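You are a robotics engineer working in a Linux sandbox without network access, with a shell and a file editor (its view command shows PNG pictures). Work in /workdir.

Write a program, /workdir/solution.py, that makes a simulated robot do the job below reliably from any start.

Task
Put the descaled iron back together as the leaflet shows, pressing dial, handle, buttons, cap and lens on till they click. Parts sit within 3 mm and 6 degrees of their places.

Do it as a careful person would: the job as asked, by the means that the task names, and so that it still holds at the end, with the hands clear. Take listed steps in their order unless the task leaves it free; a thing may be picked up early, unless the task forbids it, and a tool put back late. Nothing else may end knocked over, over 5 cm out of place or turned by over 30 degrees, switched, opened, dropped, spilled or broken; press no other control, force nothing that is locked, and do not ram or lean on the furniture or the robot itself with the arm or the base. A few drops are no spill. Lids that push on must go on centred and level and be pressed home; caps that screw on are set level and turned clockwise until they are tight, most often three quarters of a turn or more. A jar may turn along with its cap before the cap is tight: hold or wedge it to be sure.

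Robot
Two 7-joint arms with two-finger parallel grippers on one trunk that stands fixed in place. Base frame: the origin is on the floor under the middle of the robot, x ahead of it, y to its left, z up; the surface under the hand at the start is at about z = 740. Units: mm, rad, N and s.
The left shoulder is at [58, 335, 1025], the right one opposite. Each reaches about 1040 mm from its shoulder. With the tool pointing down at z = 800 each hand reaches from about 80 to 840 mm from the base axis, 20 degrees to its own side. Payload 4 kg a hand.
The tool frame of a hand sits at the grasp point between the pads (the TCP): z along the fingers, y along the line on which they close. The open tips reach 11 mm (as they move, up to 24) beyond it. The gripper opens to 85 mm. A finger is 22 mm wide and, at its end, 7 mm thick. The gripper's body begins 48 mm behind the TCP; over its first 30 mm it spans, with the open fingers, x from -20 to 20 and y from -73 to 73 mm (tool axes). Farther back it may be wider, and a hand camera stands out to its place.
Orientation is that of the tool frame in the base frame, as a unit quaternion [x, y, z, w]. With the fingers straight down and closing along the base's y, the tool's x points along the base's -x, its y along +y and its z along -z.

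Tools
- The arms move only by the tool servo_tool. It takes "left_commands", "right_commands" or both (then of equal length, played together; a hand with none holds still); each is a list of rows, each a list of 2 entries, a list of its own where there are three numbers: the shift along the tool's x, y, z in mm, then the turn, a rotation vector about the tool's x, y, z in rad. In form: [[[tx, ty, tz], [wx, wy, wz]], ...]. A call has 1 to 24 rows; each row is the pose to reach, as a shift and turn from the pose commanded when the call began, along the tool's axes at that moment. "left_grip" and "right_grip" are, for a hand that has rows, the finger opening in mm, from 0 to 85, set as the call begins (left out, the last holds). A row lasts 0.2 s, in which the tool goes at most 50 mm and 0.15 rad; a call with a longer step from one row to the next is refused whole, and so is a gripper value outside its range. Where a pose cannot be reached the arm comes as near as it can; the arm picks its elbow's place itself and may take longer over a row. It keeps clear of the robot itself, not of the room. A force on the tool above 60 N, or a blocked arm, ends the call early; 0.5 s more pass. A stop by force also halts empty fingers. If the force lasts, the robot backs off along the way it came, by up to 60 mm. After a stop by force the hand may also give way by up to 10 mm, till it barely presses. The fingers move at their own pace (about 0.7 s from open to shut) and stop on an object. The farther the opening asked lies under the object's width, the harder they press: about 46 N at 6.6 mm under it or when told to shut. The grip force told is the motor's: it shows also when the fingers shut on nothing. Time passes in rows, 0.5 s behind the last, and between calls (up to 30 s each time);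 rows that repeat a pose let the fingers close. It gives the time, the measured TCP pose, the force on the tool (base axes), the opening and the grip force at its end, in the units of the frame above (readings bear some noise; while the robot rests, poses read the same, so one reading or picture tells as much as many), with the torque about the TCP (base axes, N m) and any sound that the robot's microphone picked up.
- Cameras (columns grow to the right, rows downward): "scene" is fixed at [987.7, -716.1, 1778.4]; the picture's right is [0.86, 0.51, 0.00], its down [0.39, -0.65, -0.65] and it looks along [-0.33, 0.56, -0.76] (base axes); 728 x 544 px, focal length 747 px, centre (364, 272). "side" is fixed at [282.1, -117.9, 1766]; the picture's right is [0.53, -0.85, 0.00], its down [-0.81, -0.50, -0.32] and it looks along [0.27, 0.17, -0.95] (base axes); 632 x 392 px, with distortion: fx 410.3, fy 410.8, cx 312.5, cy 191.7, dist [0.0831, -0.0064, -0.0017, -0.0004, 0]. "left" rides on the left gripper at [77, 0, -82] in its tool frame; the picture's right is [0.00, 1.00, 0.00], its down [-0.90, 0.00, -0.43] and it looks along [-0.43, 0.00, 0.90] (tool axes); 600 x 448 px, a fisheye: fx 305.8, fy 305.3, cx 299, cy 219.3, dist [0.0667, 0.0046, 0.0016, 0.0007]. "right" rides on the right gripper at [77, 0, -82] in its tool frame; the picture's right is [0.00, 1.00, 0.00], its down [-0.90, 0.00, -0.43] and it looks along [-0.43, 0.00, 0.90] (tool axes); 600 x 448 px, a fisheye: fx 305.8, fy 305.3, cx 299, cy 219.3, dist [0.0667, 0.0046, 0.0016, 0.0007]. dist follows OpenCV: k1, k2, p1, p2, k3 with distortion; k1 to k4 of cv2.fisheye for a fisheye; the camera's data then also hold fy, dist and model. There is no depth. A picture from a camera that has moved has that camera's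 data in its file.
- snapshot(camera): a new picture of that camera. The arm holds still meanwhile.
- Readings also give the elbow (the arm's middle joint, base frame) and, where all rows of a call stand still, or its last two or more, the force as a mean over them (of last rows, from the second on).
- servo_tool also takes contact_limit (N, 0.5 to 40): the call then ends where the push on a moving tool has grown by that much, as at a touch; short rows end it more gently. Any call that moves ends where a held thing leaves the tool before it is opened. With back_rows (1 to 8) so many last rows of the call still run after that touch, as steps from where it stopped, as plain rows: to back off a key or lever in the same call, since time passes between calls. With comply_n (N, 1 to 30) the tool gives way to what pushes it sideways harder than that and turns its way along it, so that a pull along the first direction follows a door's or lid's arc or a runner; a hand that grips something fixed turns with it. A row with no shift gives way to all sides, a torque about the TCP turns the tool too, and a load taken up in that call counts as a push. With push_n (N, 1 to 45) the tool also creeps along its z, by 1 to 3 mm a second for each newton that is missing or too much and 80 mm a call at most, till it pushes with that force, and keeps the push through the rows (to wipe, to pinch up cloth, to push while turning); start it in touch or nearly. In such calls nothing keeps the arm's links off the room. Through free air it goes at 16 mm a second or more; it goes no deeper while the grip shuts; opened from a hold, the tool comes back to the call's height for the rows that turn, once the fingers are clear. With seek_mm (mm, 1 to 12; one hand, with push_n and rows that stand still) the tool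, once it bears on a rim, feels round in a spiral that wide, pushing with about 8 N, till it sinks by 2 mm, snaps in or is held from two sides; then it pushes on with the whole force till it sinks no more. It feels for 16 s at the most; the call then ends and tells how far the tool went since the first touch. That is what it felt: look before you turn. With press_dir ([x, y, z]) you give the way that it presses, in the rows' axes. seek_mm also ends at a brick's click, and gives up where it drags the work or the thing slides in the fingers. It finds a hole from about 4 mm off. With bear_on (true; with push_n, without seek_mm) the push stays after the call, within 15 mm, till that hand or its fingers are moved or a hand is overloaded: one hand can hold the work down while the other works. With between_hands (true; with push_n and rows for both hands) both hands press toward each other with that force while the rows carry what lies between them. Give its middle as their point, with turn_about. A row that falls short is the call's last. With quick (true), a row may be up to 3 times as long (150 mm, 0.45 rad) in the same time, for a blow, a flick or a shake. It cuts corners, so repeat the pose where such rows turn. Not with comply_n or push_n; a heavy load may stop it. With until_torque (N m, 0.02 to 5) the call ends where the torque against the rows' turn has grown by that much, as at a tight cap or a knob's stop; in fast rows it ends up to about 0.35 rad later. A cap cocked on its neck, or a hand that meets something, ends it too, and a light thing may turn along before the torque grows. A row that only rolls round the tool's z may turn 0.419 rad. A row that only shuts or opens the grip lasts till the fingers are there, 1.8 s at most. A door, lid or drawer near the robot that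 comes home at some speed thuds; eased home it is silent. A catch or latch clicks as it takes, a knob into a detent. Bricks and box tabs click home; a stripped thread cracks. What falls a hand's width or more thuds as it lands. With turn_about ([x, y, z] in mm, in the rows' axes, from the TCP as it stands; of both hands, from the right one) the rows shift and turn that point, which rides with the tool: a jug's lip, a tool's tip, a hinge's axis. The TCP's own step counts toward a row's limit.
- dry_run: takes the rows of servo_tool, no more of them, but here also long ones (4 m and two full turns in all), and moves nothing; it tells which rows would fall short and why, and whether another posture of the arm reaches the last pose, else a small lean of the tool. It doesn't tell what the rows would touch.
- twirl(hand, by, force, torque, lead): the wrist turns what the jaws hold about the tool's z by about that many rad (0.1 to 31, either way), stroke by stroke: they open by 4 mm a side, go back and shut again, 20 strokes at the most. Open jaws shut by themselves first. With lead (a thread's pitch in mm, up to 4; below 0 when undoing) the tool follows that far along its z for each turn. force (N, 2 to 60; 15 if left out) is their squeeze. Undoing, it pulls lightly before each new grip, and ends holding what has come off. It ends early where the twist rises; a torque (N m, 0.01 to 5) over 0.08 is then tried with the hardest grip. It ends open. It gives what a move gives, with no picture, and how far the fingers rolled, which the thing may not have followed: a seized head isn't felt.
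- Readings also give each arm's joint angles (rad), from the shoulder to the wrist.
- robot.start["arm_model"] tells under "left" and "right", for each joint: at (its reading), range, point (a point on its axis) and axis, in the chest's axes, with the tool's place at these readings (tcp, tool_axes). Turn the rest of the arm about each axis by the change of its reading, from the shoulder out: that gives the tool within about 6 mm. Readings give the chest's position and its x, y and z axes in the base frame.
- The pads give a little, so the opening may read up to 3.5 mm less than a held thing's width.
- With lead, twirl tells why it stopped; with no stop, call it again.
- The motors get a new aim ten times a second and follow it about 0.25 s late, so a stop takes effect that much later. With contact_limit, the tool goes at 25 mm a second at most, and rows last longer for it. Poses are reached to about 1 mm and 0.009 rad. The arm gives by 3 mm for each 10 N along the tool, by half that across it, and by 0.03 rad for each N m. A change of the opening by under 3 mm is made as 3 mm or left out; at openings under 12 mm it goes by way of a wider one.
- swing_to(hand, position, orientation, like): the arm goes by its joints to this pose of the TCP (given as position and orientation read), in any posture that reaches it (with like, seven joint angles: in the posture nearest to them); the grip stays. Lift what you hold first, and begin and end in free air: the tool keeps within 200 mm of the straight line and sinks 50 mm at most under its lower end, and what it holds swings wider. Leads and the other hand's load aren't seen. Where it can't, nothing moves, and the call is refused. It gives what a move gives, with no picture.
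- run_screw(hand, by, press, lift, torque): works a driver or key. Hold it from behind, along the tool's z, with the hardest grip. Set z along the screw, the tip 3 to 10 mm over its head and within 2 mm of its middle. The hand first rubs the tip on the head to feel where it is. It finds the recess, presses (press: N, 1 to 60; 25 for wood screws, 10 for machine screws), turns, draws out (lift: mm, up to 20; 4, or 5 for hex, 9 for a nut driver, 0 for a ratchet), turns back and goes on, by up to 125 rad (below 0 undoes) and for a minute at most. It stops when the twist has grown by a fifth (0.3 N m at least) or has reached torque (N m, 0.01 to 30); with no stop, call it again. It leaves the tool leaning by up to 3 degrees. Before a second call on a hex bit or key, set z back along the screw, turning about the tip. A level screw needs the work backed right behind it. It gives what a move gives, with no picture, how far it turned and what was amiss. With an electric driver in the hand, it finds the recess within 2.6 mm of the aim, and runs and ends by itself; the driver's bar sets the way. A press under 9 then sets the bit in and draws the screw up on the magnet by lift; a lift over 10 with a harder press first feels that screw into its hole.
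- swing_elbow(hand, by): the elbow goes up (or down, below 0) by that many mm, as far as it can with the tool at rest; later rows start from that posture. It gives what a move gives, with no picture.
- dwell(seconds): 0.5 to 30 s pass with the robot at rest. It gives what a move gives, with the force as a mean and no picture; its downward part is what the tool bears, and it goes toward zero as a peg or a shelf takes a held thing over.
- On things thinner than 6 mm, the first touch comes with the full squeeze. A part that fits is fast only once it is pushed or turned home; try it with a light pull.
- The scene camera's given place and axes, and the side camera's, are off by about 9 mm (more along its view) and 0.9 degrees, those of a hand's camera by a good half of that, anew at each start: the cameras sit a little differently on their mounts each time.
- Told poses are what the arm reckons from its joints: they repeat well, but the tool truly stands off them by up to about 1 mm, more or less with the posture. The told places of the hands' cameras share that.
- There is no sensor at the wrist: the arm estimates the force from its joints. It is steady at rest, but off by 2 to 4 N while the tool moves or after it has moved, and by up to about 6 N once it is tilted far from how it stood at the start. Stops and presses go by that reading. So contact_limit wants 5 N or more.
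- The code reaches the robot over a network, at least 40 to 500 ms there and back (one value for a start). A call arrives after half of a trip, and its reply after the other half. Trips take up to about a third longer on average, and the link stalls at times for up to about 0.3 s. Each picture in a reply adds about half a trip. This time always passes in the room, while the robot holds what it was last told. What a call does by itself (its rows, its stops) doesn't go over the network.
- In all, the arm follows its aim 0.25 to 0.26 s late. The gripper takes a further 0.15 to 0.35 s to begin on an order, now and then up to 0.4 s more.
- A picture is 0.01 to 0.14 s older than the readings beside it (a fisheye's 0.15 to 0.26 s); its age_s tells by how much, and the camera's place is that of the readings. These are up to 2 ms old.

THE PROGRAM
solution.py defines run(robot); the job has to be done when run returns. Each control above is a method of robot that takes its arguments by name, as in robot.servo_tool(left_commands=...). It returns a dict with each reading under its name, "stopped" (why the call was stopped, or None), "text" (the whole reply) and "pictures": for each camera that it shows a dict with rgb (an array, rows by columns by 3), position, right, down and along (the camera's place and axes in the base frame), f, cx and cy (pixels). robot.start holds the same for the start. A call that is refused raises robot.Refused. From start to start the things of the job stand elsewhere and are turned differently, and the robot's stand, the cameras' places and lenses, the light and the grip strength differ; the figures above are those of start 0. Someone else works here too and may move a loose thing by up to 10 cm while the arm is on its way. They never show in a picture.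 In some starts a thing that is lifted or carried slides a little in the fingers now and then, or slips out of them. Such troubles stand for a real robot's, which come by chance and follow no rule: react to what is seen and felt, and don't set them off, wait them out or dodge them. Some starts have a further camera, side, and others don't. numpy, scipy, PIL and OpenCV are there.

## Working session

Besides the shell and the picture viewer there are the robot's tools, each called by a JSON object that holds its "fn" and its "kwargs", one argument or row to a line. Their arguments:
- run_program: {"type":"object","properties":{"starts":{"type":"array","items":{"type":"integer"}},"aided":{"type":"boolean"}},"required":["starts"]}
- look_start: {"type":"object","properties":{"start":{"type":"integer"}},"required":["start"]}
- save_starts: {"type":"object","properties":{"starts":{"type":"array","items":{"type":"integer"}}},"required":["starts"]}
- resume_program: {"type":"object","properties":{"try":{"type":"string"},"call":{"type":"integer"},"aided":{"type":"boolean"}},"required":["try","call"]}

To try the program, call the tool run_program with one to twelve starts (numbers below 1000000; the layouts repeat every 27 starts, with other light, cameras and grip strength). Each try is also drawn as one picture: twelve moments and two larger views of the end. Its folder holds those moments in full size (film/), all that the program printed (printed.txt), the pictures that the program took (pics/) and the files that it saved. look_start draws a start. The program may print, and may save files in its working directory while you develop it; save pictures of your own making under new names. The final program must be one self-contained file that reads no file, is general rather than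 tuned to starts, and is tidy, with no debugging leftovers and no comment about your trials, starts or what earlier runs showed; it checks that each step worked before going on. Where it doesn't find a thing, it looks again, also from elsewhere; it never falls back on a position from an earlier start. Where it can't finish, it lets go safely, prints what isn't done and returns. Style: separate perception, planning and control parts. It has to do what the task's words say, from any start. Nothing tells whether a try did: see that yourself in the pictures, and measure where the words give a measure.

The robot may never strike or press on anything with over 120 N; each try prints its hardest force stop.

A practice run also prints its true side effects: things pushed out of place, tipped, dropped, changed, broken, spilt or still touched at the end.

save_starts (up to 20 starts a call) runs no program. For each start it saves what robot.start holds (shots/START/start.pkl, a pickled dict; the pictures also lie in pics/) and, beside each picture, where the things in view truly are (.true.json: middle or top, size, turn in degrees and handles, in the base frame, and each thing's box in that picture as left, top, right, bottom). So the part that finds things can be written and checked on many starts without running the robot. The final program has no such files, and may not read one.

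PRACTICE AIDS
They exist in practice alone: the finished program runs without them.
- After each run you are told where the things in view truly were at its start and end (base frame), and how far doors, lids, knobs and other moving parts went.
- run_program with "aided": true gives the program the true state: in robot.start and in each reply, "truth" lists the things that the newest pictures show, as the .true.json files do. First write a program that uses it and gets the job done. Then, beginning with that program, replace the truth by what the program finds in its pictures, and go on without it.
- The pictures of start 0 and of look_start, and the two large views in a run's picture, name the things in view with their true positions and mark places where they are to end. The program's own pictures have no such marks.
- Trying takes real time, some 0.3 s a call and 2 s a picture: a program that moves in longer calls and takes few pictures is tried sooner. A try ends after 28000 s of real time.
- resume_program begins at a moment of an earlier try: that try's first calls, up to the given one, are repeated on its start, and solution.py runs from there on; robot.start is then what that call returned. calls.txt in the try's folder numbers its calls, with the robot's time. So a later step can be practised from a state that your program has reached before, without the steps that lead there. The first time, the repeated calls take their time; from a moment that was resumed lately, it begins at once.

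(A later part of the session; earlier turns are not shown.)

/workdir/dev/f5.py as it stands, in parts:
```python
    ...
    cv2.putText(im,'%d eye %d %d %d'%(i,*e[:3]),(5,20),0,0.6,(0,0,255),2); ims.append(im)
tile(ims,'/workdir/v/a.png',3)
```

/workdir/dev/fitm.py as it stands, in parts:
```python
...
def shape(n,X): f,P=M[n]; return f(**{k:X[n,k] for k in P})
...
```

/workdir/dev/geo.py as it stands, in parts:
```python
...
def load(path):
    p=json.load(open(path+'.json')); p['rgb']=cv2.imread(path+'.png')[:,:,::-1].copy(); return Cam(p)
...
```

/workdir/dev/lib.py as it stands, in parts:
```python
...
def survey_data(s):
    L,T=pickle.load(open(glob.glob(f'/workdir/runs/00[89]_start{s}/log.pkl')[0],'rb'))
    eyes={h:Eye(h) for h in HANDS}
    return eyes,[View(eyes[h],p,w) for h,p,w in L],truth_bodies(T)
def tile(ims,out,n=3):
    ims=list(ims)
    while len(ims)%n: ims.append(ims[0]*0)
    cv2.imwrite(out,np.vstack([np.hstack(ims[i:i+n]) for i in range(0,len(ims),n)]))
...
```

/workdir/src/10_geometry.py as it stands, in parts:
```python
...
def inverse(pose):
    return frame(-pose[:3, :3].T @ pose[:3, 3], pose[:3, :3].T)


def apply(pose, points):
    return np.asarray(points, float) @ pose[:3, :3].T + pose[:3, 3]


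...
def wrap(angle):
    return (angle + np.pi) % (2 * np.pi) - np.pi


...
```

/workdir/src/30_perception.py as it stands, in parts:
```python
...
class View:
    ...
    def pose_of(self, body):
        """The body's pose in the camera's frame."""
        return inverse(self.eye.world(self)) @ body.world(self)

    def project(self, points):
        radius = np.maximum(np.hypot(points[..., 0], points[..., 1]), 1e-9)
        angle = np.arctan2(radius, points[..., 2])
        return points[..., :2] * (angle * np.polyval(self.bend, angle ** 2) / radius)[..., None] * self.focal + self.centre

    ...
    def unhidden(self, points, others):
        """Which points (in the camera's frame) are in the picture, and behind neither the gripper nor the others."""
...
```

```bash
cd /workdir && cat src/30_perception.py src/40_reach.py
```

```text
# ======================================================================================
# Perception: fitting shapes to the edges in the hand cameras' pictures
# ======================================================================================

NOMINAL_MOUNT = frame((77, 0, -82), rot_y(np.radians(-25.5)) @ rot_z(QUARTER))

# How far a pose may be off (x, y, z in mm, then the three turns in rad); zero holds that axis.
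MOUNT_PLAY = (5, 5, 5, 0.012, 0.012, 0.012)
ARM_PLAY = (0.5, 0.5, 0.5, 0.001, 0.001, 0.001)
ON_TABLE = (6, 6, 0, 0, 0, 0.1)


class Body:
    """Something rigid, posed in its parent's frame or, without a parent, in the base frame."""

    def __init__(self, kind, pose, parent=None):
        self.kind, self.pose, self.parent = kind, pose, parent

    def world(self, view=None):
        return self.pose if self.parent is None else self.parent.world(view) @ self.pose

    def chain(self):
        return [self] + (self.parent.chain() if self.parent else [])


class Tool(Body):
    """A hand's tool frame, which stands wherever it stood for the given view."""

    def world(self, view=None):
        return view.pose


class Eye(Body):
    """A hand's camera; its pose on the tool is calibrated from the pictures."""

    def __init__(self, hand):
        super().__init__(None, NOMINAL_MOUNT, Tool(None, None))
        self.hand = hand


class View:
    """A fisheye picture and the tool pose from which it was taken."""

    kind = None

    def __init__(self, eye, picture, width):
        axes = np.column_stack([picture["right"], picture["down"], picture["along"]])
        self.pose = frame(picture["position"], Rotation.from_matrix(axes).as_matrix()) @ inverse(NOMINAL_MOUNT)
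        self.eye, self.gripper = eye, gripper_at(round(min(width, 85)))
        self.focal = np.array([picture["f"], picture["fy"]])
        self.centre = np.array([picture["cx"], picture["cy"]])
        self.bend = np.r_[np.array(picture["dist"])[3::-1], 1]
        self.rgb = np.asarray(picture["rgb"], np.float32) / 255
        self.lab = cv2.GaussianBlur(cv2.cvtColor(self.rgb, cv2.COLOR_RGB2Lab), (0, 0), 0.6)

    def pose_of(self, body):
        """The body's pose in the camera's frame."""
        return inverse(self.eye.world(self)) @ body.world(self)

    def project(self, points):
        radius = np.maximum(np.hypot(points[..., 0], points[..., 1]), 1e-9)
        angle = np.arctan2(radius, points[..., 2])
        return points[..., :2] * (angle * np.polyval(self.bend, angle ** 2) / radius)[..., None] * self.focal + self.centre

    def contains(self, pixels, margin=3):
        return ((pixels > margin) & (pixels < np.array(self.lab.shape[1::-1]) - 1 - margin)).all(-1)

    def sample(self, pixels, interpolation=cv2.INTER_CUBIC):
        return cv2.remap(self.lab, pixels.astype(np.float32), None, interpolation, borderMode=cv2.BORDER_REPLICATE)

    def unhidden(self, points, others):
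        """Which points (in the camera's frame) are in the picture, and behind neither the gripper nor the others."""
        seen = self.contains(self.project(points))
        seen[seen] = ~self.gripper.hides(apply(self.eye.pose, points[seen]), self.eye.pose[:3, 3], 1.0)
        lifted = points - 0.8 * unit(points)
        for other in others:
            if seen.any():
                into = inverse(self.pose_of(other))
                seen[seen] = ~other.kind.shape.hides(apply(into, lifted[seen]), into[:3, 3])
        return seen


class Outline:
    """The edge samples of one body that one view should show, and where the picture has them."""

    def __init__(self, view, body, others):
        self.view, self.body = view, body
        shape, pose = body.kind.shape, view.pose_of(body)
        index = shape.seen_from(inverse(pose)[:3, 3])
        index = index[view.unhidden(apply(pose, shape.points[index]), [other for other in others if other is not body])]
        self.points = shape.points[index]
        self.pixels = view.project(apply(pose, self.points))
        self.along = unit(view.project(apply(pose, self.points + 0.1 * shape.tangents[index])) - self.pixels)
        self.across = self.along[:, ::-1] * (-1, 1)
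        self.offsets = self.weights = np.zeros(len(index))

    def contrast(self, radius):
        """The colour step across each sample, at every half pixel up to the radius."""
        steps = np.arange(-radius - 1, radius + 1.01, 0.5)
        line = self.pixels[:, None] + steps[:, None] * self.across[:, None]
        profile = np.mean([self.view.sample(line + k * self.along[:, None]) for k in (-1.5, 0, 1.5)], axis=0)
        return steps[1:-1], np.linalg.norm(profile[:, 2:] - profile[:, :-2], axis=2)

    def snap(self, radius):
        """Lets each sample find a strong edge near it."""
        steps, contrast = self.contrast(radius)
        before, middle, after = contrast[:, :-2], contrast[:, 1:-1], contrast[:, 2:]
        score = np.where((middle >= before) & (middle > after), middle * np.exp(-(steps[1:-1] / radius) ** 2), 0)
        best = np.arange(len(score)), score.argmax(1)
        bend = np.minimum(before[best] - 2 * middle[best] + after[best], -1e-6)
        self.offsets = np.clip(steps[1:-1][best[1]] + 0.25 * (before[best] - after[best]) / bend, -radius, radius)
        self.weights = np.clip((middle[best] - 1.5) / 5, 0, 1) * (score[best] > 0)

    def slide(self, radius):
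        """Lets the outline as a whole find its edges, from farther off."""
        steps, contrast = self.contrast(radius)
        shifts = np.mgrid[-radius:radius + 1, -radius:radius + 1].reshape(2, -1).T
        shifts = shifts[np.hypot(*shifts.T) <= radius]
        columns = np.rint(2 * (self.across @ shifts.T - steps[0])).astype(int)
        strength = cv2.blur(np.minimum(contrast, 8), (5, 1))
        self.offsets = self.across @ shifts[np.take_along_axis(strength, columns, 1).sum(0).argmax()]
        self.weights = np.ones(len(self.points))

    def moved(self):
        """How far each sample has moved across its edge since the outline was laid out."""
        pixels = self.view.project(apply(self.view.pose_of(self.body), self.points))
        return ((pixels - self.pixels) * self.across).sum(1)

    def slopes(self, node, play):
        """How the samples move across their edges with each axis of the node's pose, in units of its play."""
        pose, columns = node.pose, []
        for step in np.diag(play):
            node.pose = pose @ twist(1e-3 * step)
            columns.append(1e3 * self.moved())
        node.pose = pose
        return np.column_stack(columns)


def outlines(views, bodies, others):
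    laid_out = [Outline(view, body, others) for view in views for body in bodies]
    return [outline for outline in laid_out if len(outline.points) >= 8]


def fit(views, play, others=(), radii=(4, 2.5, 1.5)):
    """Moves the bodies and cameras in play, {node: how far it may be off}, till their edges lie on those pictured."""
    nodes = list(play)
    bodies = [node for node in nodes if node.kind]
    starts = [node.pose for node in nodes]
    state = np.zeros(6 * len(nodes))
    for radius in radii:
        found = outlines(views, bodies, {*others, *bodies})
        if not found:
            return
        slopes = []
        for outline in found:
            outline.slide(radius) if radius > 5 else outline.snap(radius)
            acting = outline.body.chain() + [outline.view, outline.view.eye]
            slopes.append(np.hstack([outline.slopes(node, play[node]) if node in acting else np.zeros((len(outline.points), 6))
                                     for node in nodes]))
        slopes, step = np.vstack(slopes), np.zeros(len(state))
        offsets = np.concatenate([outline.offsets for outline in found])
        weights = np.concatenate([outline.weights * 8 / np.sqrt(len(outline.points)) for outline in found])
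        for attempt in range(8):
            robust = weights / (1 + ((offsets - slopes @ step) / max(radius / 5, radius / (attempt + 1))) ** 2)
            weighted = slopes.T * robust
            step = np.linalg.solve(weighted @ slopes + np.eye(len(state)), weighted @ offsets - state)
        state += step
        for node, start, change in zip(nodes, starts, state.reshape(-1, 6)):
            node.pose = start @ twist(change * play[node])


def edge_support(views, body, others=()):
    """The share of the body's edges that the pictures bear out."""
    hits = []
    for outline in outlines(views, [body], others):
        outline.snap(1.5)
        hits += list(outline.weights * (abs(outline.offsets) < 1))
    return float(np.mean(hits)) if hits else 0.0


# ======================================================================================
# Planning: the arms' reach and paths
# ======================================================================================

SIDE = {"left": 1.0, "right": -1.0}
SHOULDER = {hand: np.array([58.0, 335.0 * SIDE[hand], 1025.0]) for hand in HANDS}
UPPER_ARM, FOREARM, WRIST_TO_TCP = 420.8, 314.3, 309.5
MAX_STRETCH = 724.0
TURNING_RADIUS = 520.0


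def wrist_offset(hand, tool):
    return tool[:3, 3] - WRIST_TO_TCP * tool[:3, 2] - SHOULDER[hand]


def joint_angles(hand, tool):
    """The joint angles with the elbow up, or None beyond the arm's reach. The right arm mirrors the left."""
    mirror = np.diag([1.0, SIDE[hand], 1.0])
    wrist, axes = mirror @ wrist_offset(hand, tool), mirror @ tool[:3, :3] @ mirror
    stretch = np.linalg.norm(wrist)
    if not 260 < stretch <= MAX_STRETCH + 0.5:
        return None
    along = wrist / stretch
    raised = np.arccos((UPPER_ARM ** 2 + stretch ** 2 - FOREARM ** 2) / (2 * UPPER_ARM * stretch))
    upper = along * np.cos(raised) + unit(UP - along * along[2]) * np.sin(raised)
    angles, link = [], np.eye(3)
    for direction in (upper, (wrist - UPPER_ARM * upper) / FOREARM, axes[:, 2]):
        x, y, z = link.T @ direction
        angles += [np.arctan2(y, x), np.arccos(np.clip(z, -1, 1))]
        link = link @ rot_z(angles[-2]) @ rot_y(angles[-1])
    x, y, _ = link.T @ axes[:, 0]
    return np.array([-angles[0], *angles[1:], np.arctan2(-y, -x)])


def within_reach(hand, tool):
    """The pose, drawn level toward the shoulder as far as needed."""
    offset = wrist_offset(hand, tool)
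    excess = np.hypot(*offset[:2]) - np.sqrt(MAX_STRETCH ** 2 - offset[2] ** 2)
    return shifted(tool, *(-max(excess, 0) * unit(offset[:2])))


def at_height(pose, z):
    return shifted(pose, z=z - pose[2, 3])


def between(start, end, count=None):
    """Poses along the straight line, close enough to be rows of a servo call."""
    step = untwist(inverse(start) @ end)
    count = count or int(max(np.linalg.norm(step[:3]) / 45, np.linalg.norm(step[3:]) / 0.14)) + 1
    return [start @ twist(step * (k + 1) / count) for k in range(count)]


def heading(hand, tool, last_joint):
    """The tool's yaw, counted in such a way that it never jumps while the last joint keeps within its range."""
    offset = wrist_offset(hand, tool)
    about = np.arctan2(offset[1], offset[0]) + SIDE[hand] * (np.pi - last_joint)
    return about + wrap(np.arctan2(-tool[0, 1], tool[1, 1]) - about)


def flight(hand, start, last_joint, goal, cruise):
    """Waypoints up from the start, round the shoulder at the cruising height, and down onto the goal."""
    turn = heading(hand, goal, joint_angles(hand, goal)[6]) - heading(hand, start, last_joint)
    ends = [at_height(pose, max(pose[2, 3], cruise)) for pose in (start, goal)]
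    offsets = [pose[:2, 3] - SHOULDER[hand][:2] for pose in ends]
    polar = np.array([[np.hypot(*offset), np.arctan2(offset[1], offset[0]), pose[2, 3]] for offset, pose in zip(offsets, ends)])
    if abs(turn) > 0.3 or abs(polar[1, 1] - polar[0, 1]) > 0.3:
        polar[:, 0] = np.minimum(polar[:, 0], TURNING_RADIUS)
    tilt = untwist(frame(rotation=(rot_z(turn) @ start[:3, :3]).T @ goal[:3, :3]))
    count = int(max(np.hypot(turn, np.linalg.norm(tilt)) / 0.13, np.linalg.norm((polar[1] - polar[0]) * (1, 560, 1)) / 42)) + 1
    arc = []
    for share in np.linspace(0, 1, count + 1):
        radius, bearing, z = polar[0] + share * (polar[1] - polar[0])
        place = SHOULDER[hand] * (1, 1, 0) + (radius * np.cos(bearing), radius * np.sin(bearing), z)
        arc.append(frame(place, rot_z(share * turn) @ start[:3, :3]) @ twist(share * tilt))
    return [within_reach(hand, pose) for pose in between(start, ends[0]) + arc + [ends[1]] + between(ends[1], goal)]
```

```bash
cd /workdir && cat src/45_grasps.py src/50_control.py src/60_job.py; cat dev/t_x.py
```

```text
# ======================================================================================
# Planning: where and how to hold and to press
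# ======================================================================================

TILTS = np.radians([0, -7, 7, -14, 14, -21, 21, -28, 28, -35, 35, -42])
OPEN_BY, LET_GO_BY = 14, 5
LIFT = 45

# One part's way from where it lies to a seat. The part is given by its pose between the pads (a frame with
# the tool's axes), so that the tool stands at pose @ inverse(pads @ part) when the part is at that pose.
Transfer = namedtuple("Transfer", "cost hand width pads part source_turn seat_turn early")


def posture_cost(hand, tool):
    angles = joint_angles(hand, tool)
    if angles is None or abs(angles[6]) > 2.8 or angles[5] > 1.95 or angles[3] > 2.45 or SIDE[hand] * tool[1, 3] < -260:
        return np.inf
    stretch = np.linalg.norm(wrist_offset(hand, tool))
    return (max(stretch - 660, 0) / 20) ** 2 + 30 * max(abs(angles[6]) - 2.2, 0) ** 2 + 0.05 * angles[6] ** 2


def crowding_cost(tool, width, obstacles):
    """Grows as the hand comes near things, and is infinite where it would touch one."""
    gripper, cost = gripper_at(round(width)), 0.0
    points = apply(tool, np.vstack([gripper.points[::2], CAMERA_AND_WRIST.points]))
    for body in obstacles:
        shape, pose = body.kind.shape, body.world()
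        local = apply(inverse(pose), points)
        local = local[((local > shape.corners.min(0) - 8) & (local < shape.corners.max(0) + 8)).all(1)]
        if len(local):
            gap = min(shape.distance(local).min(), gripper.distance(apply(inverse(tool) @ pose, shape.points[::3])).min())
            if gap < 0.5:
                return np.inf
            cost += max(8 / gap - 1, 0) + max(6 - gap, 0)
    return cost


def cheapest_turn(hand, pose, turns, grasp, width, obstacles, lift, raises=(0,)):
    """Of a pose's equivalent turns, the one best suited to the grasp (the tool's pose in the part's frame)."""
    options = []
    for turn in (level(0, 0, 0, 2 * np.pi * k / turns) for k in range(turns)):
        tool = pose @ turn @ grasp
        options.append((posture_cost(hand, shifted(tool, z=lift)), turn, tool))
    best = (np.inf, None, 0)
    for cost, turn, tool in sorted(options, key=lambda option: option[0]):
        for height in raises:
            if cost + height < best[0] and posture_cost(hand, tool) < np.inf:
                total = cost + height + crowding_cost(shifted(tool, z=height), width, obstacles)
                best = (total, turn, height) if total < best[0] else best
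    return best


def pads_on(x, yaw, tilt, tips, slide=0.0):
    """The frame between the pads, 7 mm behind the tips, when their lowest point is at the height given."""
    height = tips + 4 + 3 * np.cos(tilt) + 7 * abs(np.sin(tilt)) + slide * np.sin(tilt)
    return frame((x, 0, height), pointing_down(yaw, tilt))


def pads_in_tool(width, slide=0.0):
    return frame((slide, 0, tip_reach(width) - 7))


def grasps(kind):
    """Every way to hold the part, as (cost, width, pads in the tool, part between the pads), cheapest first."""
    ways = [(np.degrees(tilt) ** 2 / 100 + abs(slide) / 2 + 3 * rank, grip.width, pads_in_tool(grip.width, slide),
             inverse(pads_on(grip.x, grip.yaw, tilt, tips, slide)))
            for grip in kind.grips for tilt in TILTS for slide in grip.slides for rank, tips in enumerate(grip.tips)]
    return sorted(ways, key=lambda way: way[0])


def plan_transfer(part, seat, obstacles, lead, early=0, hands=HANDS):
    """The best way for one hand to take the part to the seat, or None."""
    kind, best = part.kind, Transfer(np.inf, *[None] * 7)
    for cost, width, pads, between_pads in grasps(kind):
        grasp = inverse(pads @ between_pads)
        for hand in hands:
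            if cost >= best.cost:
                break
            taking = cheapest_turn(hand, part.world(), kind.turns, grasp, min(width + OPEN_BY, 85), obstacles, LIFT)
            if cost + taking[0] < best.cost:
                placing = cheapest_turn(hand, seat, kind.turns, grasp, width + LET_GO_BY, obstacles, lead + 25,
                                        range(0, early + 1, 2))
                if cost + taking[0] + placing[0] < best.cost:
                    best = Transfer(cost + taking[0] + placing[0], hand, width, pads, between_pads, taking[1], *placing[1:])
    return best if best.hand else None


def plan_push(part, obstacles, preferred):
    """The hand, and its pose, with which the finger tips just touch the top of the part."""
    (x, width), shape = part.kind.push, part.kind.shape
    top = max(solid.high[0, 2] for solid in shape.solids if solid.distance(np.array([x, width / 2, solid.centre[2]])) < 0)
    best = (np.inf, None, None)
    for hand, tilt, slide in product(HANDS, TILTS, (0, 4, -4)):
        cost = np.degrees(tilt) ** 2 / 100 + abs(slide) + 3 * (hand != preferred)
        if cost >= best[0]:
            continue
        grasp = pads_on(0, 0, tilt, top, slide) @ inverse(pads_in_tool(width, slide))
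        spot = part.world() @ frame((x, 0, 0))
        extra, turn, _ = cheapest_turn(hand, spot, TWO_WAYS if width else ANY_WAY, grasp, width, obstacles, 25)
        if cost + extra < best[0]:
            best = (cost + extra, hand, spot @ turn @ grasp)
    return best[1:]


# ======================================================================================
# Control
# ======================================================================================

CRUISE = TABLE + 150
ROWS_PER_CALL = 20


class Setback(Exception):
    """A step did not go as planned and may be tried again."""


class Arm:
    """Moves one hand and keeps its latest readings."""

    def __init__(self, robot, hand):
        self.robot, self.hand, self.reply = robot, hand, robot.start
        self.eye = Eye(hand)
        self.bias = np.zeros(3)
        self.first_view = self.view_of(robot.start["pictures"][hand])
        self.aim = self.pose
        self.parked = False

    def reading(self, name):
        return np.array(self.reply[f"{self.hand}_{name}"], float)

    @property
    def pose(self):
        return frame(self.reading("position") + self.bias, Rotation.from_quat(self.reading("orientation")).as_matrix())

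    @property
    def width(self):
        return float(self.reading("width"))

    def view_of(self, picture):
        view = View(self.eye, picture, self.width)
        self.bias = view.pose[:3, 3] - self.reading("position")
        return view

    def look(self):
        self.reply = self.robot.dwell(seconds=0.5)
        return self.view_of(self.robot.snapshot(camera=self.hand)["pictures"][self.hand])

    def servo(self, poses, grip=None, **options):
        """One servo call through these poses. Rows count from the commanded pose, which is tracked as the aim."""
        steps = [untwist(inverse(self.aim) @ pose).tolist() for pose in poses]
        options[f"{self.hand}_commands"] = [[step[:3], step[3:]] for step in steps]
        if grip is not None:
            options[f"{self.hand}_grip"] = float(np.clip(grip, 0, 85))
        self.reply = self.robot.servo_tool(**options)
        self.parked = False
        miss = untwist(inverse(poses[-1]) @ self.pose)
        arrived = np.linalg.norm(miss[:3]) < 2.5 and np.linalg.norm(miss[3:]) < 0.025
        self.aim = poses[-1] @ twist(0.25 * miss) if arrived and not self.reply["stopped"] else self.pose
        return arrived

    def follow(self, waypoints, **options):
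        rows = [self.aim]
        for waypoint in waypoints:
            if not np.allclose(waypoint, rows[-1], atol=1e-6):
                rows += between(rows[-1], waypoint)
        rows = rows[1:] or rows
        for first in range(0, len(rows), ROWS_PER_CALL):
            arrived = self.servo(rows[first:first + ROWS_PER_CALL], **options)
            if self.reply["stopped"]:
                raise Setback(f"the {self.hand} arm stopped: {self.reply['stopped']}")
            if not arrived:
                return False
        return True

    def raise_elbow(self):
        if abs(self.reading("joint angles")[2]) > 0.35:
            self.reply = self.robot.swing_elbow(hand=self.hand, by=300)
            self.aim = self.pose

    def fly(self, goal, cruise=CRUISE, grip=None):
        """Goes to the goal over the top of everything."""
        goal = within_reach(self.hand, goal)
        for _ in range(3):
            if self.follow(flight(self.hand, self.aim, self.reading("joint angles")[6], goal, cruise), grip=grip):
                return
            self.raise_elbow()
        raise Setback(f"the {self.hand} arm falls short of its goal")

    def park(self):
        if not self.parked:
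            side = SIDE[self.hand]
            self.fly(frame((450, 520 * side, TABLE + 250), pointing_down(np.pi * side)))
            self.raise_elbow()
            self.parked = True

    def set_grip(self, width):
        self.servo([self.aim], grip=width)

    def lower(self, goal, force=7.0):
        """Goes to the goal slowly, and stops at a touch. Tells how far above the goal it ended."""
        self.servo(between(self.aim, goal, min(int(np.linalg.norm((goal - self.aim)[:3, 3]) / 4) + 1, 24)), contact_limit=force)
        return self.pose[2, 3] - goal[2, 3]

    def push(self, force, rows=5, **options):
        """Presses straight down. Tells whether something clicked."""
        self.servo([self.aim] * rows, push_n=force, press_dir=(-self.aim[2, :3]).tolist(), **options)
        self.aim = self.pose
        return "click" in self.reply["text"]


# ======================================================================================
# The job
# ======================================================================================

FIXED = (0,) * 6
IRON_PLAY = (3, 3, 0.8, 0.002, 0.002, 0.04)
IN_SEAT = (0.4, 0.4, 0.3, 0.002, 0.002, 0.008)
BETWEEN_PADS = (0.6, 0.6, 0.6, 0.003, 0.01, 0.01)


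def play_of(body, play):
    return np.array(play) * (1, 1, 1, 1, 1, body.kind.turns != ANY_WAY)


class Job:
    def __init__(self, robot):
        self.arms = {hand: Arm(robot, hand) for hand in HANDS}
        self.things = []
        self.iron = []

    def use(self, hand):
        for other in HANDS:
            if other != hand:
                self.arms[other].park()
        return self.arms[hand]

    def others(self, part):
        return [thing for thing in self.things if thing is not part]

    def locate(self, part, views):
        part.pose = at_height(part.pose, TABLE + 6 * (part.kind in (PUMP, ROD)))
        fit(views, {part: play_of(part, (3, 3, 0.7 * (len(views) > 1), 0, 0, 0.05))}, self.things, (7, 3, 2, 1.5))

    def locate_iron(self, views):
        base = self.iron[0]
        base.pose = level(*base.pose[:2, 3], TABLE, yaw_of(base.pose))
        fit(views, {part: play_of(part, IN_SEAT) if part.parent else IRON_PLAY for part in self.iron}, self.things, (5, 3, 2, 1.5))

    def pick(self, part, plan):
        arm = self.use(plan.hand)
        grasp = plan.source_turn @ inverse(plan.pads @ plan.part)
        arm.fly(shifted(part.world() @ grasp, z=120), grip=plan.width + OPEN_BY)
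        high = arm.look()
        self.locate(part, [high])
        arm.follow([shifted(part.world() @ grasp, z=min(part.kind.shape.height + 10, 40))])
        near = arm.look()
        self.locate(part, [high, near])
        arm.follow([shifted(part.world() @ grasp, z=22)])
        if arm.lower(part.world() @ grasp) > 2:
            raise Setback("touched something on the way down")
        arm.set_grip(0)
        if abs(arm.width - plan.width) > 4:
            raise Setback("the fingers missed")
        pads = Body(None, plan.pads, arm.eye.parent)
        part.pose, part.parent = inverse(arm.pose @ plan.pads) @ part.world() @ plan.source_turn, pads
        part.pose[1, 3] = plan.part[1, 3]
        arm.follow([shifted(arm.aim, z=LIFT)])
        self.locate_held(part, arm.look())
        return arm

    def locate_held(self, part, view):
        fit([view], {part.parent: BETWEEN_PADS, part: FIXED}, radii=(4, 2.5, 1.5))

    def insert(self, arm, part, plan, carrier, seat):
        kind = part.kind

        def tool(height):
            pose = carrier.world() @ seat @ plan.seat_turn
            return shifted(level(*pose[:3, 3], yaw_of(pose)), z=height) @ inverse(part.parent.pose @ part.pose)

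        above = tool(kind.lead + 45)
        cruise = CRUISE + tool(0)[2, 3] - (carrier.world() @ seat)[2, 3]
        arm.fly(shifted(above, *(-45 * unit(above[:2, 0]))), cruise)
        high = arm.look()
        self.locate_iron([high])
        arm.follow([within_reach(arm.hand, tool(kind.lead + 30)), tool(kind.lead + 9)])
        near = arm.look()
        self.locate_held(part, near)
        self.locate_iron([high, near])
        arm.follow([tool(kind.lead + 3)])
        goal = tool(plan.early)
        gap = arm.lower(shifted(goal, z=0 if plan.early else -4))
        if arm.pose[2, 3] - goal[2, 3] > kind.lead - plan.early - 3:
            arm.push(12, seek_mm=3)
            arm.lower(shifted(arm.aim, z=goal[2, 3] - arm.aim[2, 3] - (0 if plan.early else 4)))
        clicked = kind.clicks and (arm.push(20) or arm.push(35))
        arm.set_grip(plan.width + LET_GO_BY)
        part.pose, part.parent = seat @ plan.seat_turn, carrier
        self.iron.append(part)
        arm.follow([shifted(arm.aim, z=25), within_reach(arm.hand, shifted(arm.aim, z=50))])
        self.locate_iron([arm.look()])
        if kind.clicks and not clicked:
            self.press(part, arm.hand)

    def press(self, part, preferred):
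        hand, tool = plan_push(part, self.others(part), preferred)
        arm = self.use(hand)
        arm.fly(shifted(tool, z=25), tool[2, 3] + 60, grip=part.kind.push[1])
        arm.lower(shifted(tool, z=-4))
        arm.push(25) or arm.push(45)
        arm.follow([shifted(tool, z=25)])

    def assemble(self):
        for kind, on, place in LEAFLET:
            carrier, seat = [part for part in self.iron if part.kind is on][0], frame(place)
            part = [thing for thing in self.things if thing.kind is kind and thing not in self.iron][0]
            plan = plan_transfer(part, carrier.world() @ seat, self.others(part), kind.lead, kind.early)
            self.insert(self.pick(part, plan), part, plan, carrier, seat)
        for arm in self.arms.values():
            arm.park()
import numpy as np
def run(robot):
    def show(tag,r):
        print(tag,r['left_position'],r['left_contact_force'],r['left_width'],r['clock'],[l for l in r['text'].split('\n') if not l.startswith(('clock','left_','right_','chest','truth')) and 'allow a turn' not in l])
    Z=[[0,0,0],[0,0,0]]
    show('start',robot.start)
    for f in (4,8,8,12,12,18,25,35):
        show('push%d'%f,robot.servo_tool(left_commands=[Z]*6,push_n=f))
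    show('still',robot.servo_tool(left_commands=[Z]*3))
    show('dwell',robot.dwell(seconds=1))
    for i in range(4): show('up4',robot.servo_tool(left_commands=[[[0,0,-4],[0,0,0]]]*3))
    show('open',robot.servo_tool(left_commands=[Z],left_grip=20))
    show('up',robot.servo_tool(left_commands=[[[0,0,-40],[0,0,0]]]*3))
    robot.snapshot(camera='left')
```

```bash
cd /workdir && cat dev/t_log.py dev/t_aided.py dev/lib.py; sed -n 214,226p runs/010_start13/calls.txt | cut -c1-200
```

```text
import pickle, traceback, time
np.set_printoptions(suppress=True,precision=2,linewidth=200)
LOG=[]; JOB=[None]
def snap_state(view):
    j=JOB[0]; out=[]
    for b in j.things:
        try: out.append((b.kind.name,b.world(view) if not any(isinstance(c,Tool) and c is not view.eye.parent for c in b.chain()) else None,'held' if any(isinstance(c,Tool) for c in b.chain()) else 'iron' if b in j.iron else 'loose'))
        except Exception: pass
    return out
_view_of=Arm.view_of
def view_of(self,picture):
    v=_view_of(self,picture); v.n=len(LOG); LOG.append(dict(hand=self.hand,picture=picture,width=self.width,truth=self.reply.get('truth'),clock=self.reply['clock'])); return v
Arm.view_of=view_of
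_fit=fit
def fit(views,play,others=(),radii=(4,2.5,1.5)):
    _fit(views,play,others,radii)
    for v in views:
        if JOB[0]: LOG[v.n].update(state=snap_state(v),mount=v.eye.pose)
_servo=Arm.servo
def servo(self,poses,grip=None,**o):
    z0=self.pose; ok=_servo(self,poses,grip,**o); r=self.reply
    extra=[l for l in r['text'].split('\n') if l and not l.startswith(('clock','left_','right_','chest','truth')) and 'allow a turn' not in l]
    if o or r['stopped'] or extra or not ok or grip==0:
        print('   servo',self.hand[0],{k:v for k,v in o.items() if k!='press_dir'},'grip %s w%.1f f%.0f'%(grip,self.width,self.reading('gripper_force')),'miss',self.pose[:3,3]-poses[-1][:3,3],'z%.1f'%self.pose[2,3],'F',self.reading('contact_force'),'t%.0f'%r['clock'],r['stopped'] or '',' | '.join(extra)[:330])
    return ok
Arm.servo=servo
def wrap_method(name,after):
    f=getattr(Job,name)
    def g(self,*a,**k):
        st=after(self,None,*a); r=f(self,*a,**k); after(self,[st,r],*a); return r
    setattr(Job,name,g)
def d6(a,b): return (untwist(inverse(a)@b)*[1,1,1,1e3,1e3,1e3]).round(1)
def a_loc(j,st,part,views):
    if st is None: return part.pose
    print('   loc',[v.n for v in views],d6(st[0],part.pose),'sup%.2f'%edge_support(views,part,j.things))
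def a_held(j,st,part,view):
    if st is None: return part.parent.pose
    print('   held',view.n,d6(st[0],part.parent.pose),'sup%.2f'%edge_support([view],part),'w',LOG[view.n]['width'])
def a_iron(j,st,views):
    if st is None: return j.iron[0].pose,j.iron[-1].world()
    print('   iron',[v.n for v in views],d6(st[0][0],j.iron[0].pose),'last',d6(st[0][1],j.iron[-1].world()),'sup',' '.join('%.0f'%(100*edge_support(views,b,j.things)) for b in j.iron))
def a_pick(j,st,part,plan):
    if st is None: print('##',part.kind.name,plan.hand,'cost%.0f tilt%.0f early%d slide%d'%(plan.cost,np.degrees(np.arcsin(-plan.part[0,2])),plan.early,plan.pads[0,3]))
wrap_method('locate',a_loc); wrap_method('locate_held',a_held); wrap_method('locate_iron',a_iron); wrap_method('pick',a_pick)
_lower=Arm.lower
def save_log(): pickle.dump(LOG,open('log.pkl','wb'))

KN={'soleplate':SOLEPLATE,'rack':RACK,'thermostat':THERMOSTAT,'seal':SEAL,'skirt':SKIRT,'tank':TANK,'rest':HEEL,'dial':DIAL,'pump':PUMP,'handle':HANDLE,'button':BUTTON,'rod':ROD,'lens':LENS,'cap':CAP}
SURVEY = [(600, 410, 250, 90, -15), (620, 110, 250, 90, -15), (640, 150, 220, 180, -20), (570, 170, 170, 270, 15), (600, 420, 250, 270, -15)]
def run(robot):
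    j=Job(robot); JOB[0]=j; V=[a.first_view for a in j.arms.values()]
    for t in robot.start['truth']:
        k=KN.get(t['name'].split()[-1])
        if k and not any(b.kind is k and np.linalg.norm(b.pose[:2,3]-t['centre'][:2])<8 for b in j.things): j.things.append(Body(k,level(*t['centre'][:2],t['foot_top_z'][0],np.radians(t['yaw']))))
    j.iron=[b for b in j.things if b.kind is SOLEPLATE]
    try:
        for h in ('left','right'):
            a=j.use(h); s=SIDE[h]
            for x,y,z,yaw,tilt in SURVEY:
                a.fly(frame((x,y*s,TABLE+z),pointing_down(np.radians(yaw)*s,np.radians(tilt)))); V.append(a.look())
        B=j.things; eyes=[a.eye for a in j.arms.values()]
        fit(V,{**{b:play_of(b,ON_TABLE) for b in B if b.kind.shape.reach>25},**{e:MOUNT_PLAY for e in eyes}},B,(14,8,4,2.5))
        fit(V,{**{b:play_of(b,ON_TABLE) for b in B},**{e:MOUNT_PLAY for e in eyes},**{v:ARM_PLAY for v in V}},B,(2.5,1.5,1.5))
        j.assemble()
    except Exception: traceback.print_exc(file=__import__('sys').stdout)
    save_log()
import glob,pickle,sys,time
for _f in sorted(glob.glob('/workdir/src/*.py')): exec(compile(open(_f).read() ,_f,'exec'))
np.set_printoptions(suppress=True,linewidth=170,precision=2)
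KN={'soleplate':SOLEPLATE,'rack':RACK,'thermostat':THERMOSTAT,'seal':SEAL,'skirt':SKIRT,'tank':TANK,'rest':HEEL,'dial':DIAL,'pump':PUMP,'handle':HANDLE,'button':BUTTON,'rod':ROD,'lens':LENS,'cap':CAP}
def truth_bodies(T):
    out=[]
    for t in T:
        k=KN.get(t['name'].split()[-1])
        if k is None: continue
        if any(b.kind is k and np.linalg.norm(b.pose[:2,3]-t['centre'][:2])<8 for b in out): continue
        out.append(Body(k,level(*t['centre'][:2],t['foot_top_z'][0],np.radians(t['yaw']))))
    return out
def survey_data(s):
    L,T=pickle.load(open(glob.glob(f'/workdir/runs/00[89]_start{s}/log.pkl')[0],'rb'))
    eyes={h:Eye(h) for h in HANDS}
    return eyes,[View(eyes[h],p,w) for h,p,w in L],truth_bodies(T)
def tile(ims,out,n=3):
    ims=list(ims)
    while len(ims)%n: ims.append(ims[0]*0)
    cv2.imwrite(out,np.vstack([np.hstack(ims[i:i+n]) for i in range(0,len(ims),n)]))
def draw(v,bodies,others=(),size=None,crop=None):
    O=outlines([v],bodies,{*others,*bodies}); im=(v.rgb[:,:,::-1]*255).astype('u1')
    uv=np.vstack([o.pixels for o in O]) if O else np.zeros((0,2))
    if size is None: A=np.array([[1.,0,0],[0,1,0]]); sz=(600,448)
    else:
        u=uv if crop is None else v.project(apply(v.pose_of(crop),crop.kind.shape.corners))
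        if not len(u): return np.zeros((size,size,3),'u1')
        lo,hi=u.min(0),u.max(0); c=(lo+hi)/2; s=size/((hi-lo).max()*1.15+(30 if crop else 0)); A=np.array([[s,0,size/2-s*c[0]],[0,s,size/2-s*c[1]]]); sz=(size,size)
    im=cv2.warpAffine(im,A,sz,flags=cv2.INTER_CUBIC)
    for u in uv@A[:,:2].T+A[:,2]: cv2.circle(im,tuple((u*16).round().astype(int)),10,(255,0,255),-1,cv2.LINE_AA,4)
    return im
214 323.2 s dwell
215 323.3 s snapshot
216 324.8 s servo_tool
217 325.9 s dwell
218 326.0 s snapshot
219 327.2 s servo_tool
220 328.8 s servo_tool
221 330.0 s servo_tool
222 331.2 s servo_tool
223 332.3 s dwell
224 332.4 s snapshot
225 334.5 s servo_tool
226 335.6 s dwell
```

{"fn": "resume_program", "kwargs": {
  "try": "010_start13",
  "call": 220,
  "aided": true
}}

```text
start 13: the program ran to its end; ended at 354 s after 17 calls; force stops 0; side effects: none; picture: runs/011_start13/film.png
truly, at the start (base frame, mm): steel iron soleplate middle [552.0, 119.0, 762.0], turned -94.0 degrees; cream thermostat middle [460.0, -172.0, 759.0], turned -110.0 degrees; red steam seal middle [451.0, 105.0, 756.0], turned -9.0 degrees; dark heat skirt middle [564.0, 306.0, 748.0], turned 0.0 degrees; teal water tank middle [615.0, -111.0, 767.0], turned -105.0 degrees; white heel rest middle [626.0, 452.0, 772.0], turned -12.0 degrees; white piston pump middle [391.0, 53.0, 777.0], turned -89.0 degrees; white piston pump middle [392.0, 3.0, 777.0], turned -89.0 degrees; green anti-scale rod middle [393.0, -48.0, 796.0], turned -89.0 degrees; yellow heat dial middle [700.0, -229.0, 747.0], turned -11.0 degrees; iron handle middle [463.0, 420.0, 755.0], turned 13.0 degrees; blue pump button middle [657.0, 17.0, 747.0], turned 28.0 degrees; blue pump button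 middle [598.0, -312.0, 747.0], turned -51.0 degrees; white filler cap middle [499.0, -258.0, 748.0], turned 168.0 degrees; orange pilot lens middle [407.0, -222.0, 747.0], turned 122.0 degrees; wooden parts rack middle [392.0, 28.0, 760.0], turned -89.0 degrees
truly, at the end (base frame, mm): steel iron soleplate middle [554.0, 121.0, 762.0], turned -93.0 degrees; cream thermostat middle [556.0, 159.0, 767.0], turned -92.0 degrees; red steam seal middle [553.0, 72.0, 764.0], turned -21.0 degrees; dark heat skirt middle [554.0, 123.0, 764.0], turned -92.0 degrees; teal water tank middle [553.0, 77.0, 799.0], turned -92.0 degrees; white heel rest middle [558.0, 211.0, 804.0], turned -93.0 degrees; white piston pump middle [567.0, 101.0, 827.0], turned -77.0 degrees; white piston pump middle [392.0, 3.0, 777.0], turned -89.0 degrees; green anti-scale rod middle [393.0, -48.0, 796.0], turned -89.0 degrees; yellow heat dial middle [556.0, 159.0, 783.0], turned 72.0 degrees; iron handle middle [463.0, 420.0, 755.0], turned 13.0 degrees; blue pump button middle [657.0, 17.0, 747.0], turned 28.0 degrees; blue pump button middle [598.0, -312.0, 747.0], turned -51.0 degrees; white filler cap middle [499.0, -258.0, 748.0], turned 168.0 degrees; orange pilot lens middle [407.0, -222.0, 747.0], turned 122.0 degrees; wooden parts rack middle [392.0, 28.0, 760.0], turned -89.0 degrees
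start [565.2, 101.7, 882.4] [-0.4, -1.3, -2.5] 8.0 328.8 ["stopped in row 5 (left hand): the force on the tool changed by as much as was asked; the commanded pose now lies on the row's line, as far along as the tool got"]
push4 [565.4, 102.0, 881.2] [-1.4, -0.7, 4.3] 8.0 330.6 []
push8 [565.5, 101.9, 881.2] [-2.3, -0.3, 7.7] 8.0 332.4 []
push8 [565.2, 101.8, 880.6] [-1.2, -0.3, 7.6] 8.0 334.2 []
push12 [565.5, 101.7, 878.5] [-2.5, 0.1, 10.4] 8.0 336.0 []
push12 [565.5, 101.6, 876.4] [-1.5, 1.1, 10.5] 8.0 337.8 []
push18 [565.5, 101.5, 864.6] [-1.7, 0.5, 10.8] 8.0 339.6 []
push25 [566.2, 101.3, 857.6] [-6.8, 1.3, 24.8] 8.0 341.4 []
push35 [567.6, 100.1, 852.0] [-6.9, 1.7, 31.2] 8.0 343.2 []
still [567.7, 100.0, 852.0] [-6.8, 1.6, 31.1] 8.0 344.4 []
dwell [567.8, 100.0, 852.0] [-6.6, 1.6, 31.0] 8.0 346.0 []
up4 [567.8, 99.9, 852.0] [-5.7, 1.1, 26.0] 8.0 347.2 []
up4 [567.8, 99.9, 852.0] [-3.7, 0.1, 19.4] 8.0 348.4 []
up4 [567.8, 99.9, 852.0] [-1.6, -1.2, 13.0] 8.0 349.6 []
up4 [567.8, 99.9, 852.0] [0.6, -2.3, 6.6] 8.0 350.7 []
open [567.7, 100.0, 852.0] [-0.6, -1.3, 0.7] 20.4 352.4 []
up [564.8, 102.2, 887.2] [0.1, -1.6, -1.4] 20.4 353.6 []
```

```bash
cd /workdir
cat > dev/h1.py <<'E'
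exec(open('/workdir/dev/lib.py').read())
cal=pickle.load(open('/workdir/dev/cal.pkl','rb'))
print(type(cal), type(cal[0]) if 0 in cal else None, [type(x) for x in cal[0]] if not isinstance(cal[0],dict) else cal[0].keys())
E
python3 dev/h1.py; cat dev/c2.py; python3 - <<'E'
import json,glob
for s in range(14):
    for f in glob.glob(f'/workdir/shots/{s}/pics/*scene*.true.json'):
        T=json.load(open(f)); T=T if isinstance(T,list) else T.get('things',T)
        if s==0:
            for t in T:
                if 'heel' in t['name'] or 'dial' in t['name']: print(t)
        print(s,sorted(set(t['name'] for t in T)-{'steel iron soleplate','cream thermostat','red steam seal','dark heat skirt','teal water tank','white heel rest','white piston pump','green anti-scale rod','yellow heat dial','iron handle','blue pump button','white filler cap','orange pilot lens','wooden parts rack'}))
E
```

```text
<class 'dict'> <class 'tuple'> [<class 'dict'>, <class 'list'>]
exec(open('/workdir/dev/lib.py').read())
sh=lambda: print(s,*[(untwist(inverse(NOMINAL_MOUNT)@e.pose)*[1,1,1,1e3,1e3,1e3]).round(1) for e in eyes.values()])
for s in (13,9,10,-1):
    if s<0:
        L,T=pickle.load(open('runs/006_start13/log.pkl','rb')); eyes={h:Eye(h) for h in HANDS}; B=truth_bodies(T)
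        V=[View(eyes[l[5]],l[1],85) for l in L if l[0] in ('soleplate','skirt','tank','handle','dial','rest')]; print([(v.eye.hand[0],l) for v,l in zip(V,[l[0][:2] for l in L if l[0] in ('soleplate','skirt','tank','handle','dial','rest')])])
    else: eyes,V,B=survey_data(s)
    big=[b for b in B if b.kind in (SOLEPLATE,SKIRT,TANK,HANDLE,HEEL,DIAL)]
    fit(V,{**{b:ON_TABLE for b in big},**{e:MOUNT_PLAY for e in eyes.values()}},B,(14,8,4,2.5)); sh(); P=[v.pose for v in V]
    fit(V,{**{b:ON_TABLE for b in B},**{e:MOUNT_PLAY for e in eyes.values()},**{v:ARM_PLAY for v in V}},B,(2.5,1.5,1.5,1.5)); sh()
    for v,p in zip(V,P):
        O=outlines([v],big,B)
        for o in O: o.snap(2)
        if s in(13,-1) and O: print(v.eye.hand[0],p[:3,3].round(),np.degrees(np.arctan2(-p[0,1],p[1,1])).round(),v.pose[:3,3]-p[:3,3],(1e3*untwist(v.pose@inverse(p))[3:]).round(1),np.median(abs(np.concatenate([o.offsets[o.weights>.8] for o in O]))).round(2))
{'name': 'white heel rest', 'centre': [714.0, 461.0, 772.0], 'size': [38.0, 95.0, 65.0], 'yaw': -117.0, 'tilt': 0, 'foot_top_z': [740.0, 805.0], 'box': [524, 141, 567, 185]}
{'name': 'yellow heat dial', 'centre': [530.0, -163.0, 747.0], 'size': [54.0, 54.0, 15.0], 'yaw': 136.0, 'tilt': 0, 'foot_top_z': [740.0, 755.0], 'box': [282, 333, 315, 365]}
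0 []
1 []
2 []
3 []
4 []
5 []
6 []
7 []
8 []
9 []
10 []
11 []
12 []
13 []
```

```bash
cd /workdir && cat > dev/h1.py <<'E'
exec(open('/workdir/dev/lib.py').read())
cal=pickle.load(open('/workdir/dev/cal.pkl','rb'))
rows=[]
for s in range(14):
    eyes,V,B=survey_data(s)
    for h in HANDS: eyes[h].pose=cal[s][0][h]
    b=[b for b in B if b.kind is HEEL][0]
    for v in V:
        e=inverse(v.pose_of(b))[:3,3]
        if v.unhidden(apply(v.pose_of(b),HEEL.shape.corners),[]).all():
            rows.append((np.linalg.norm(e),np.degrees(np.arctan2(e[1],e[0])),s,v,b,e))
ims=[]
for side in (0,180):
    R=sorted([r for r in rows if abs(wrap(np.radians(r[1]-side)))<0.8 and np.hypot(*r[5][:2])>70],key=lambda r:r[0])[:6]
    for d,a,s,v,b,e in R:
        u=v.project(apply(v.pose_of(b),HEEL.shape.corners)); lo,hi=u.min(0),u.max(0); c=(lo+hi)/2; k=300/((hi-lo).max()*1.1)
        A=np.array([[k,0,150-k*c[0]],[0,k,150-k*c[1]]]); im=cv2.warpAffine((v.rgb[:,:,::-1]*255).astype('u1'),A,(300,300),flags=cv2.INTER_CUBIC)
        cv2.putText(im,f's{s} az{a:.0f} d{d:.0f}',(3,15),0,.5,(0,0,255),1); ims.append(im)
    while len(ims)%6: ims.append(ims[0]*0)
tile(ims,'/workdir/v/a.png',6)
E
python3 dev/h1.py
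```

```text
(no output)
```

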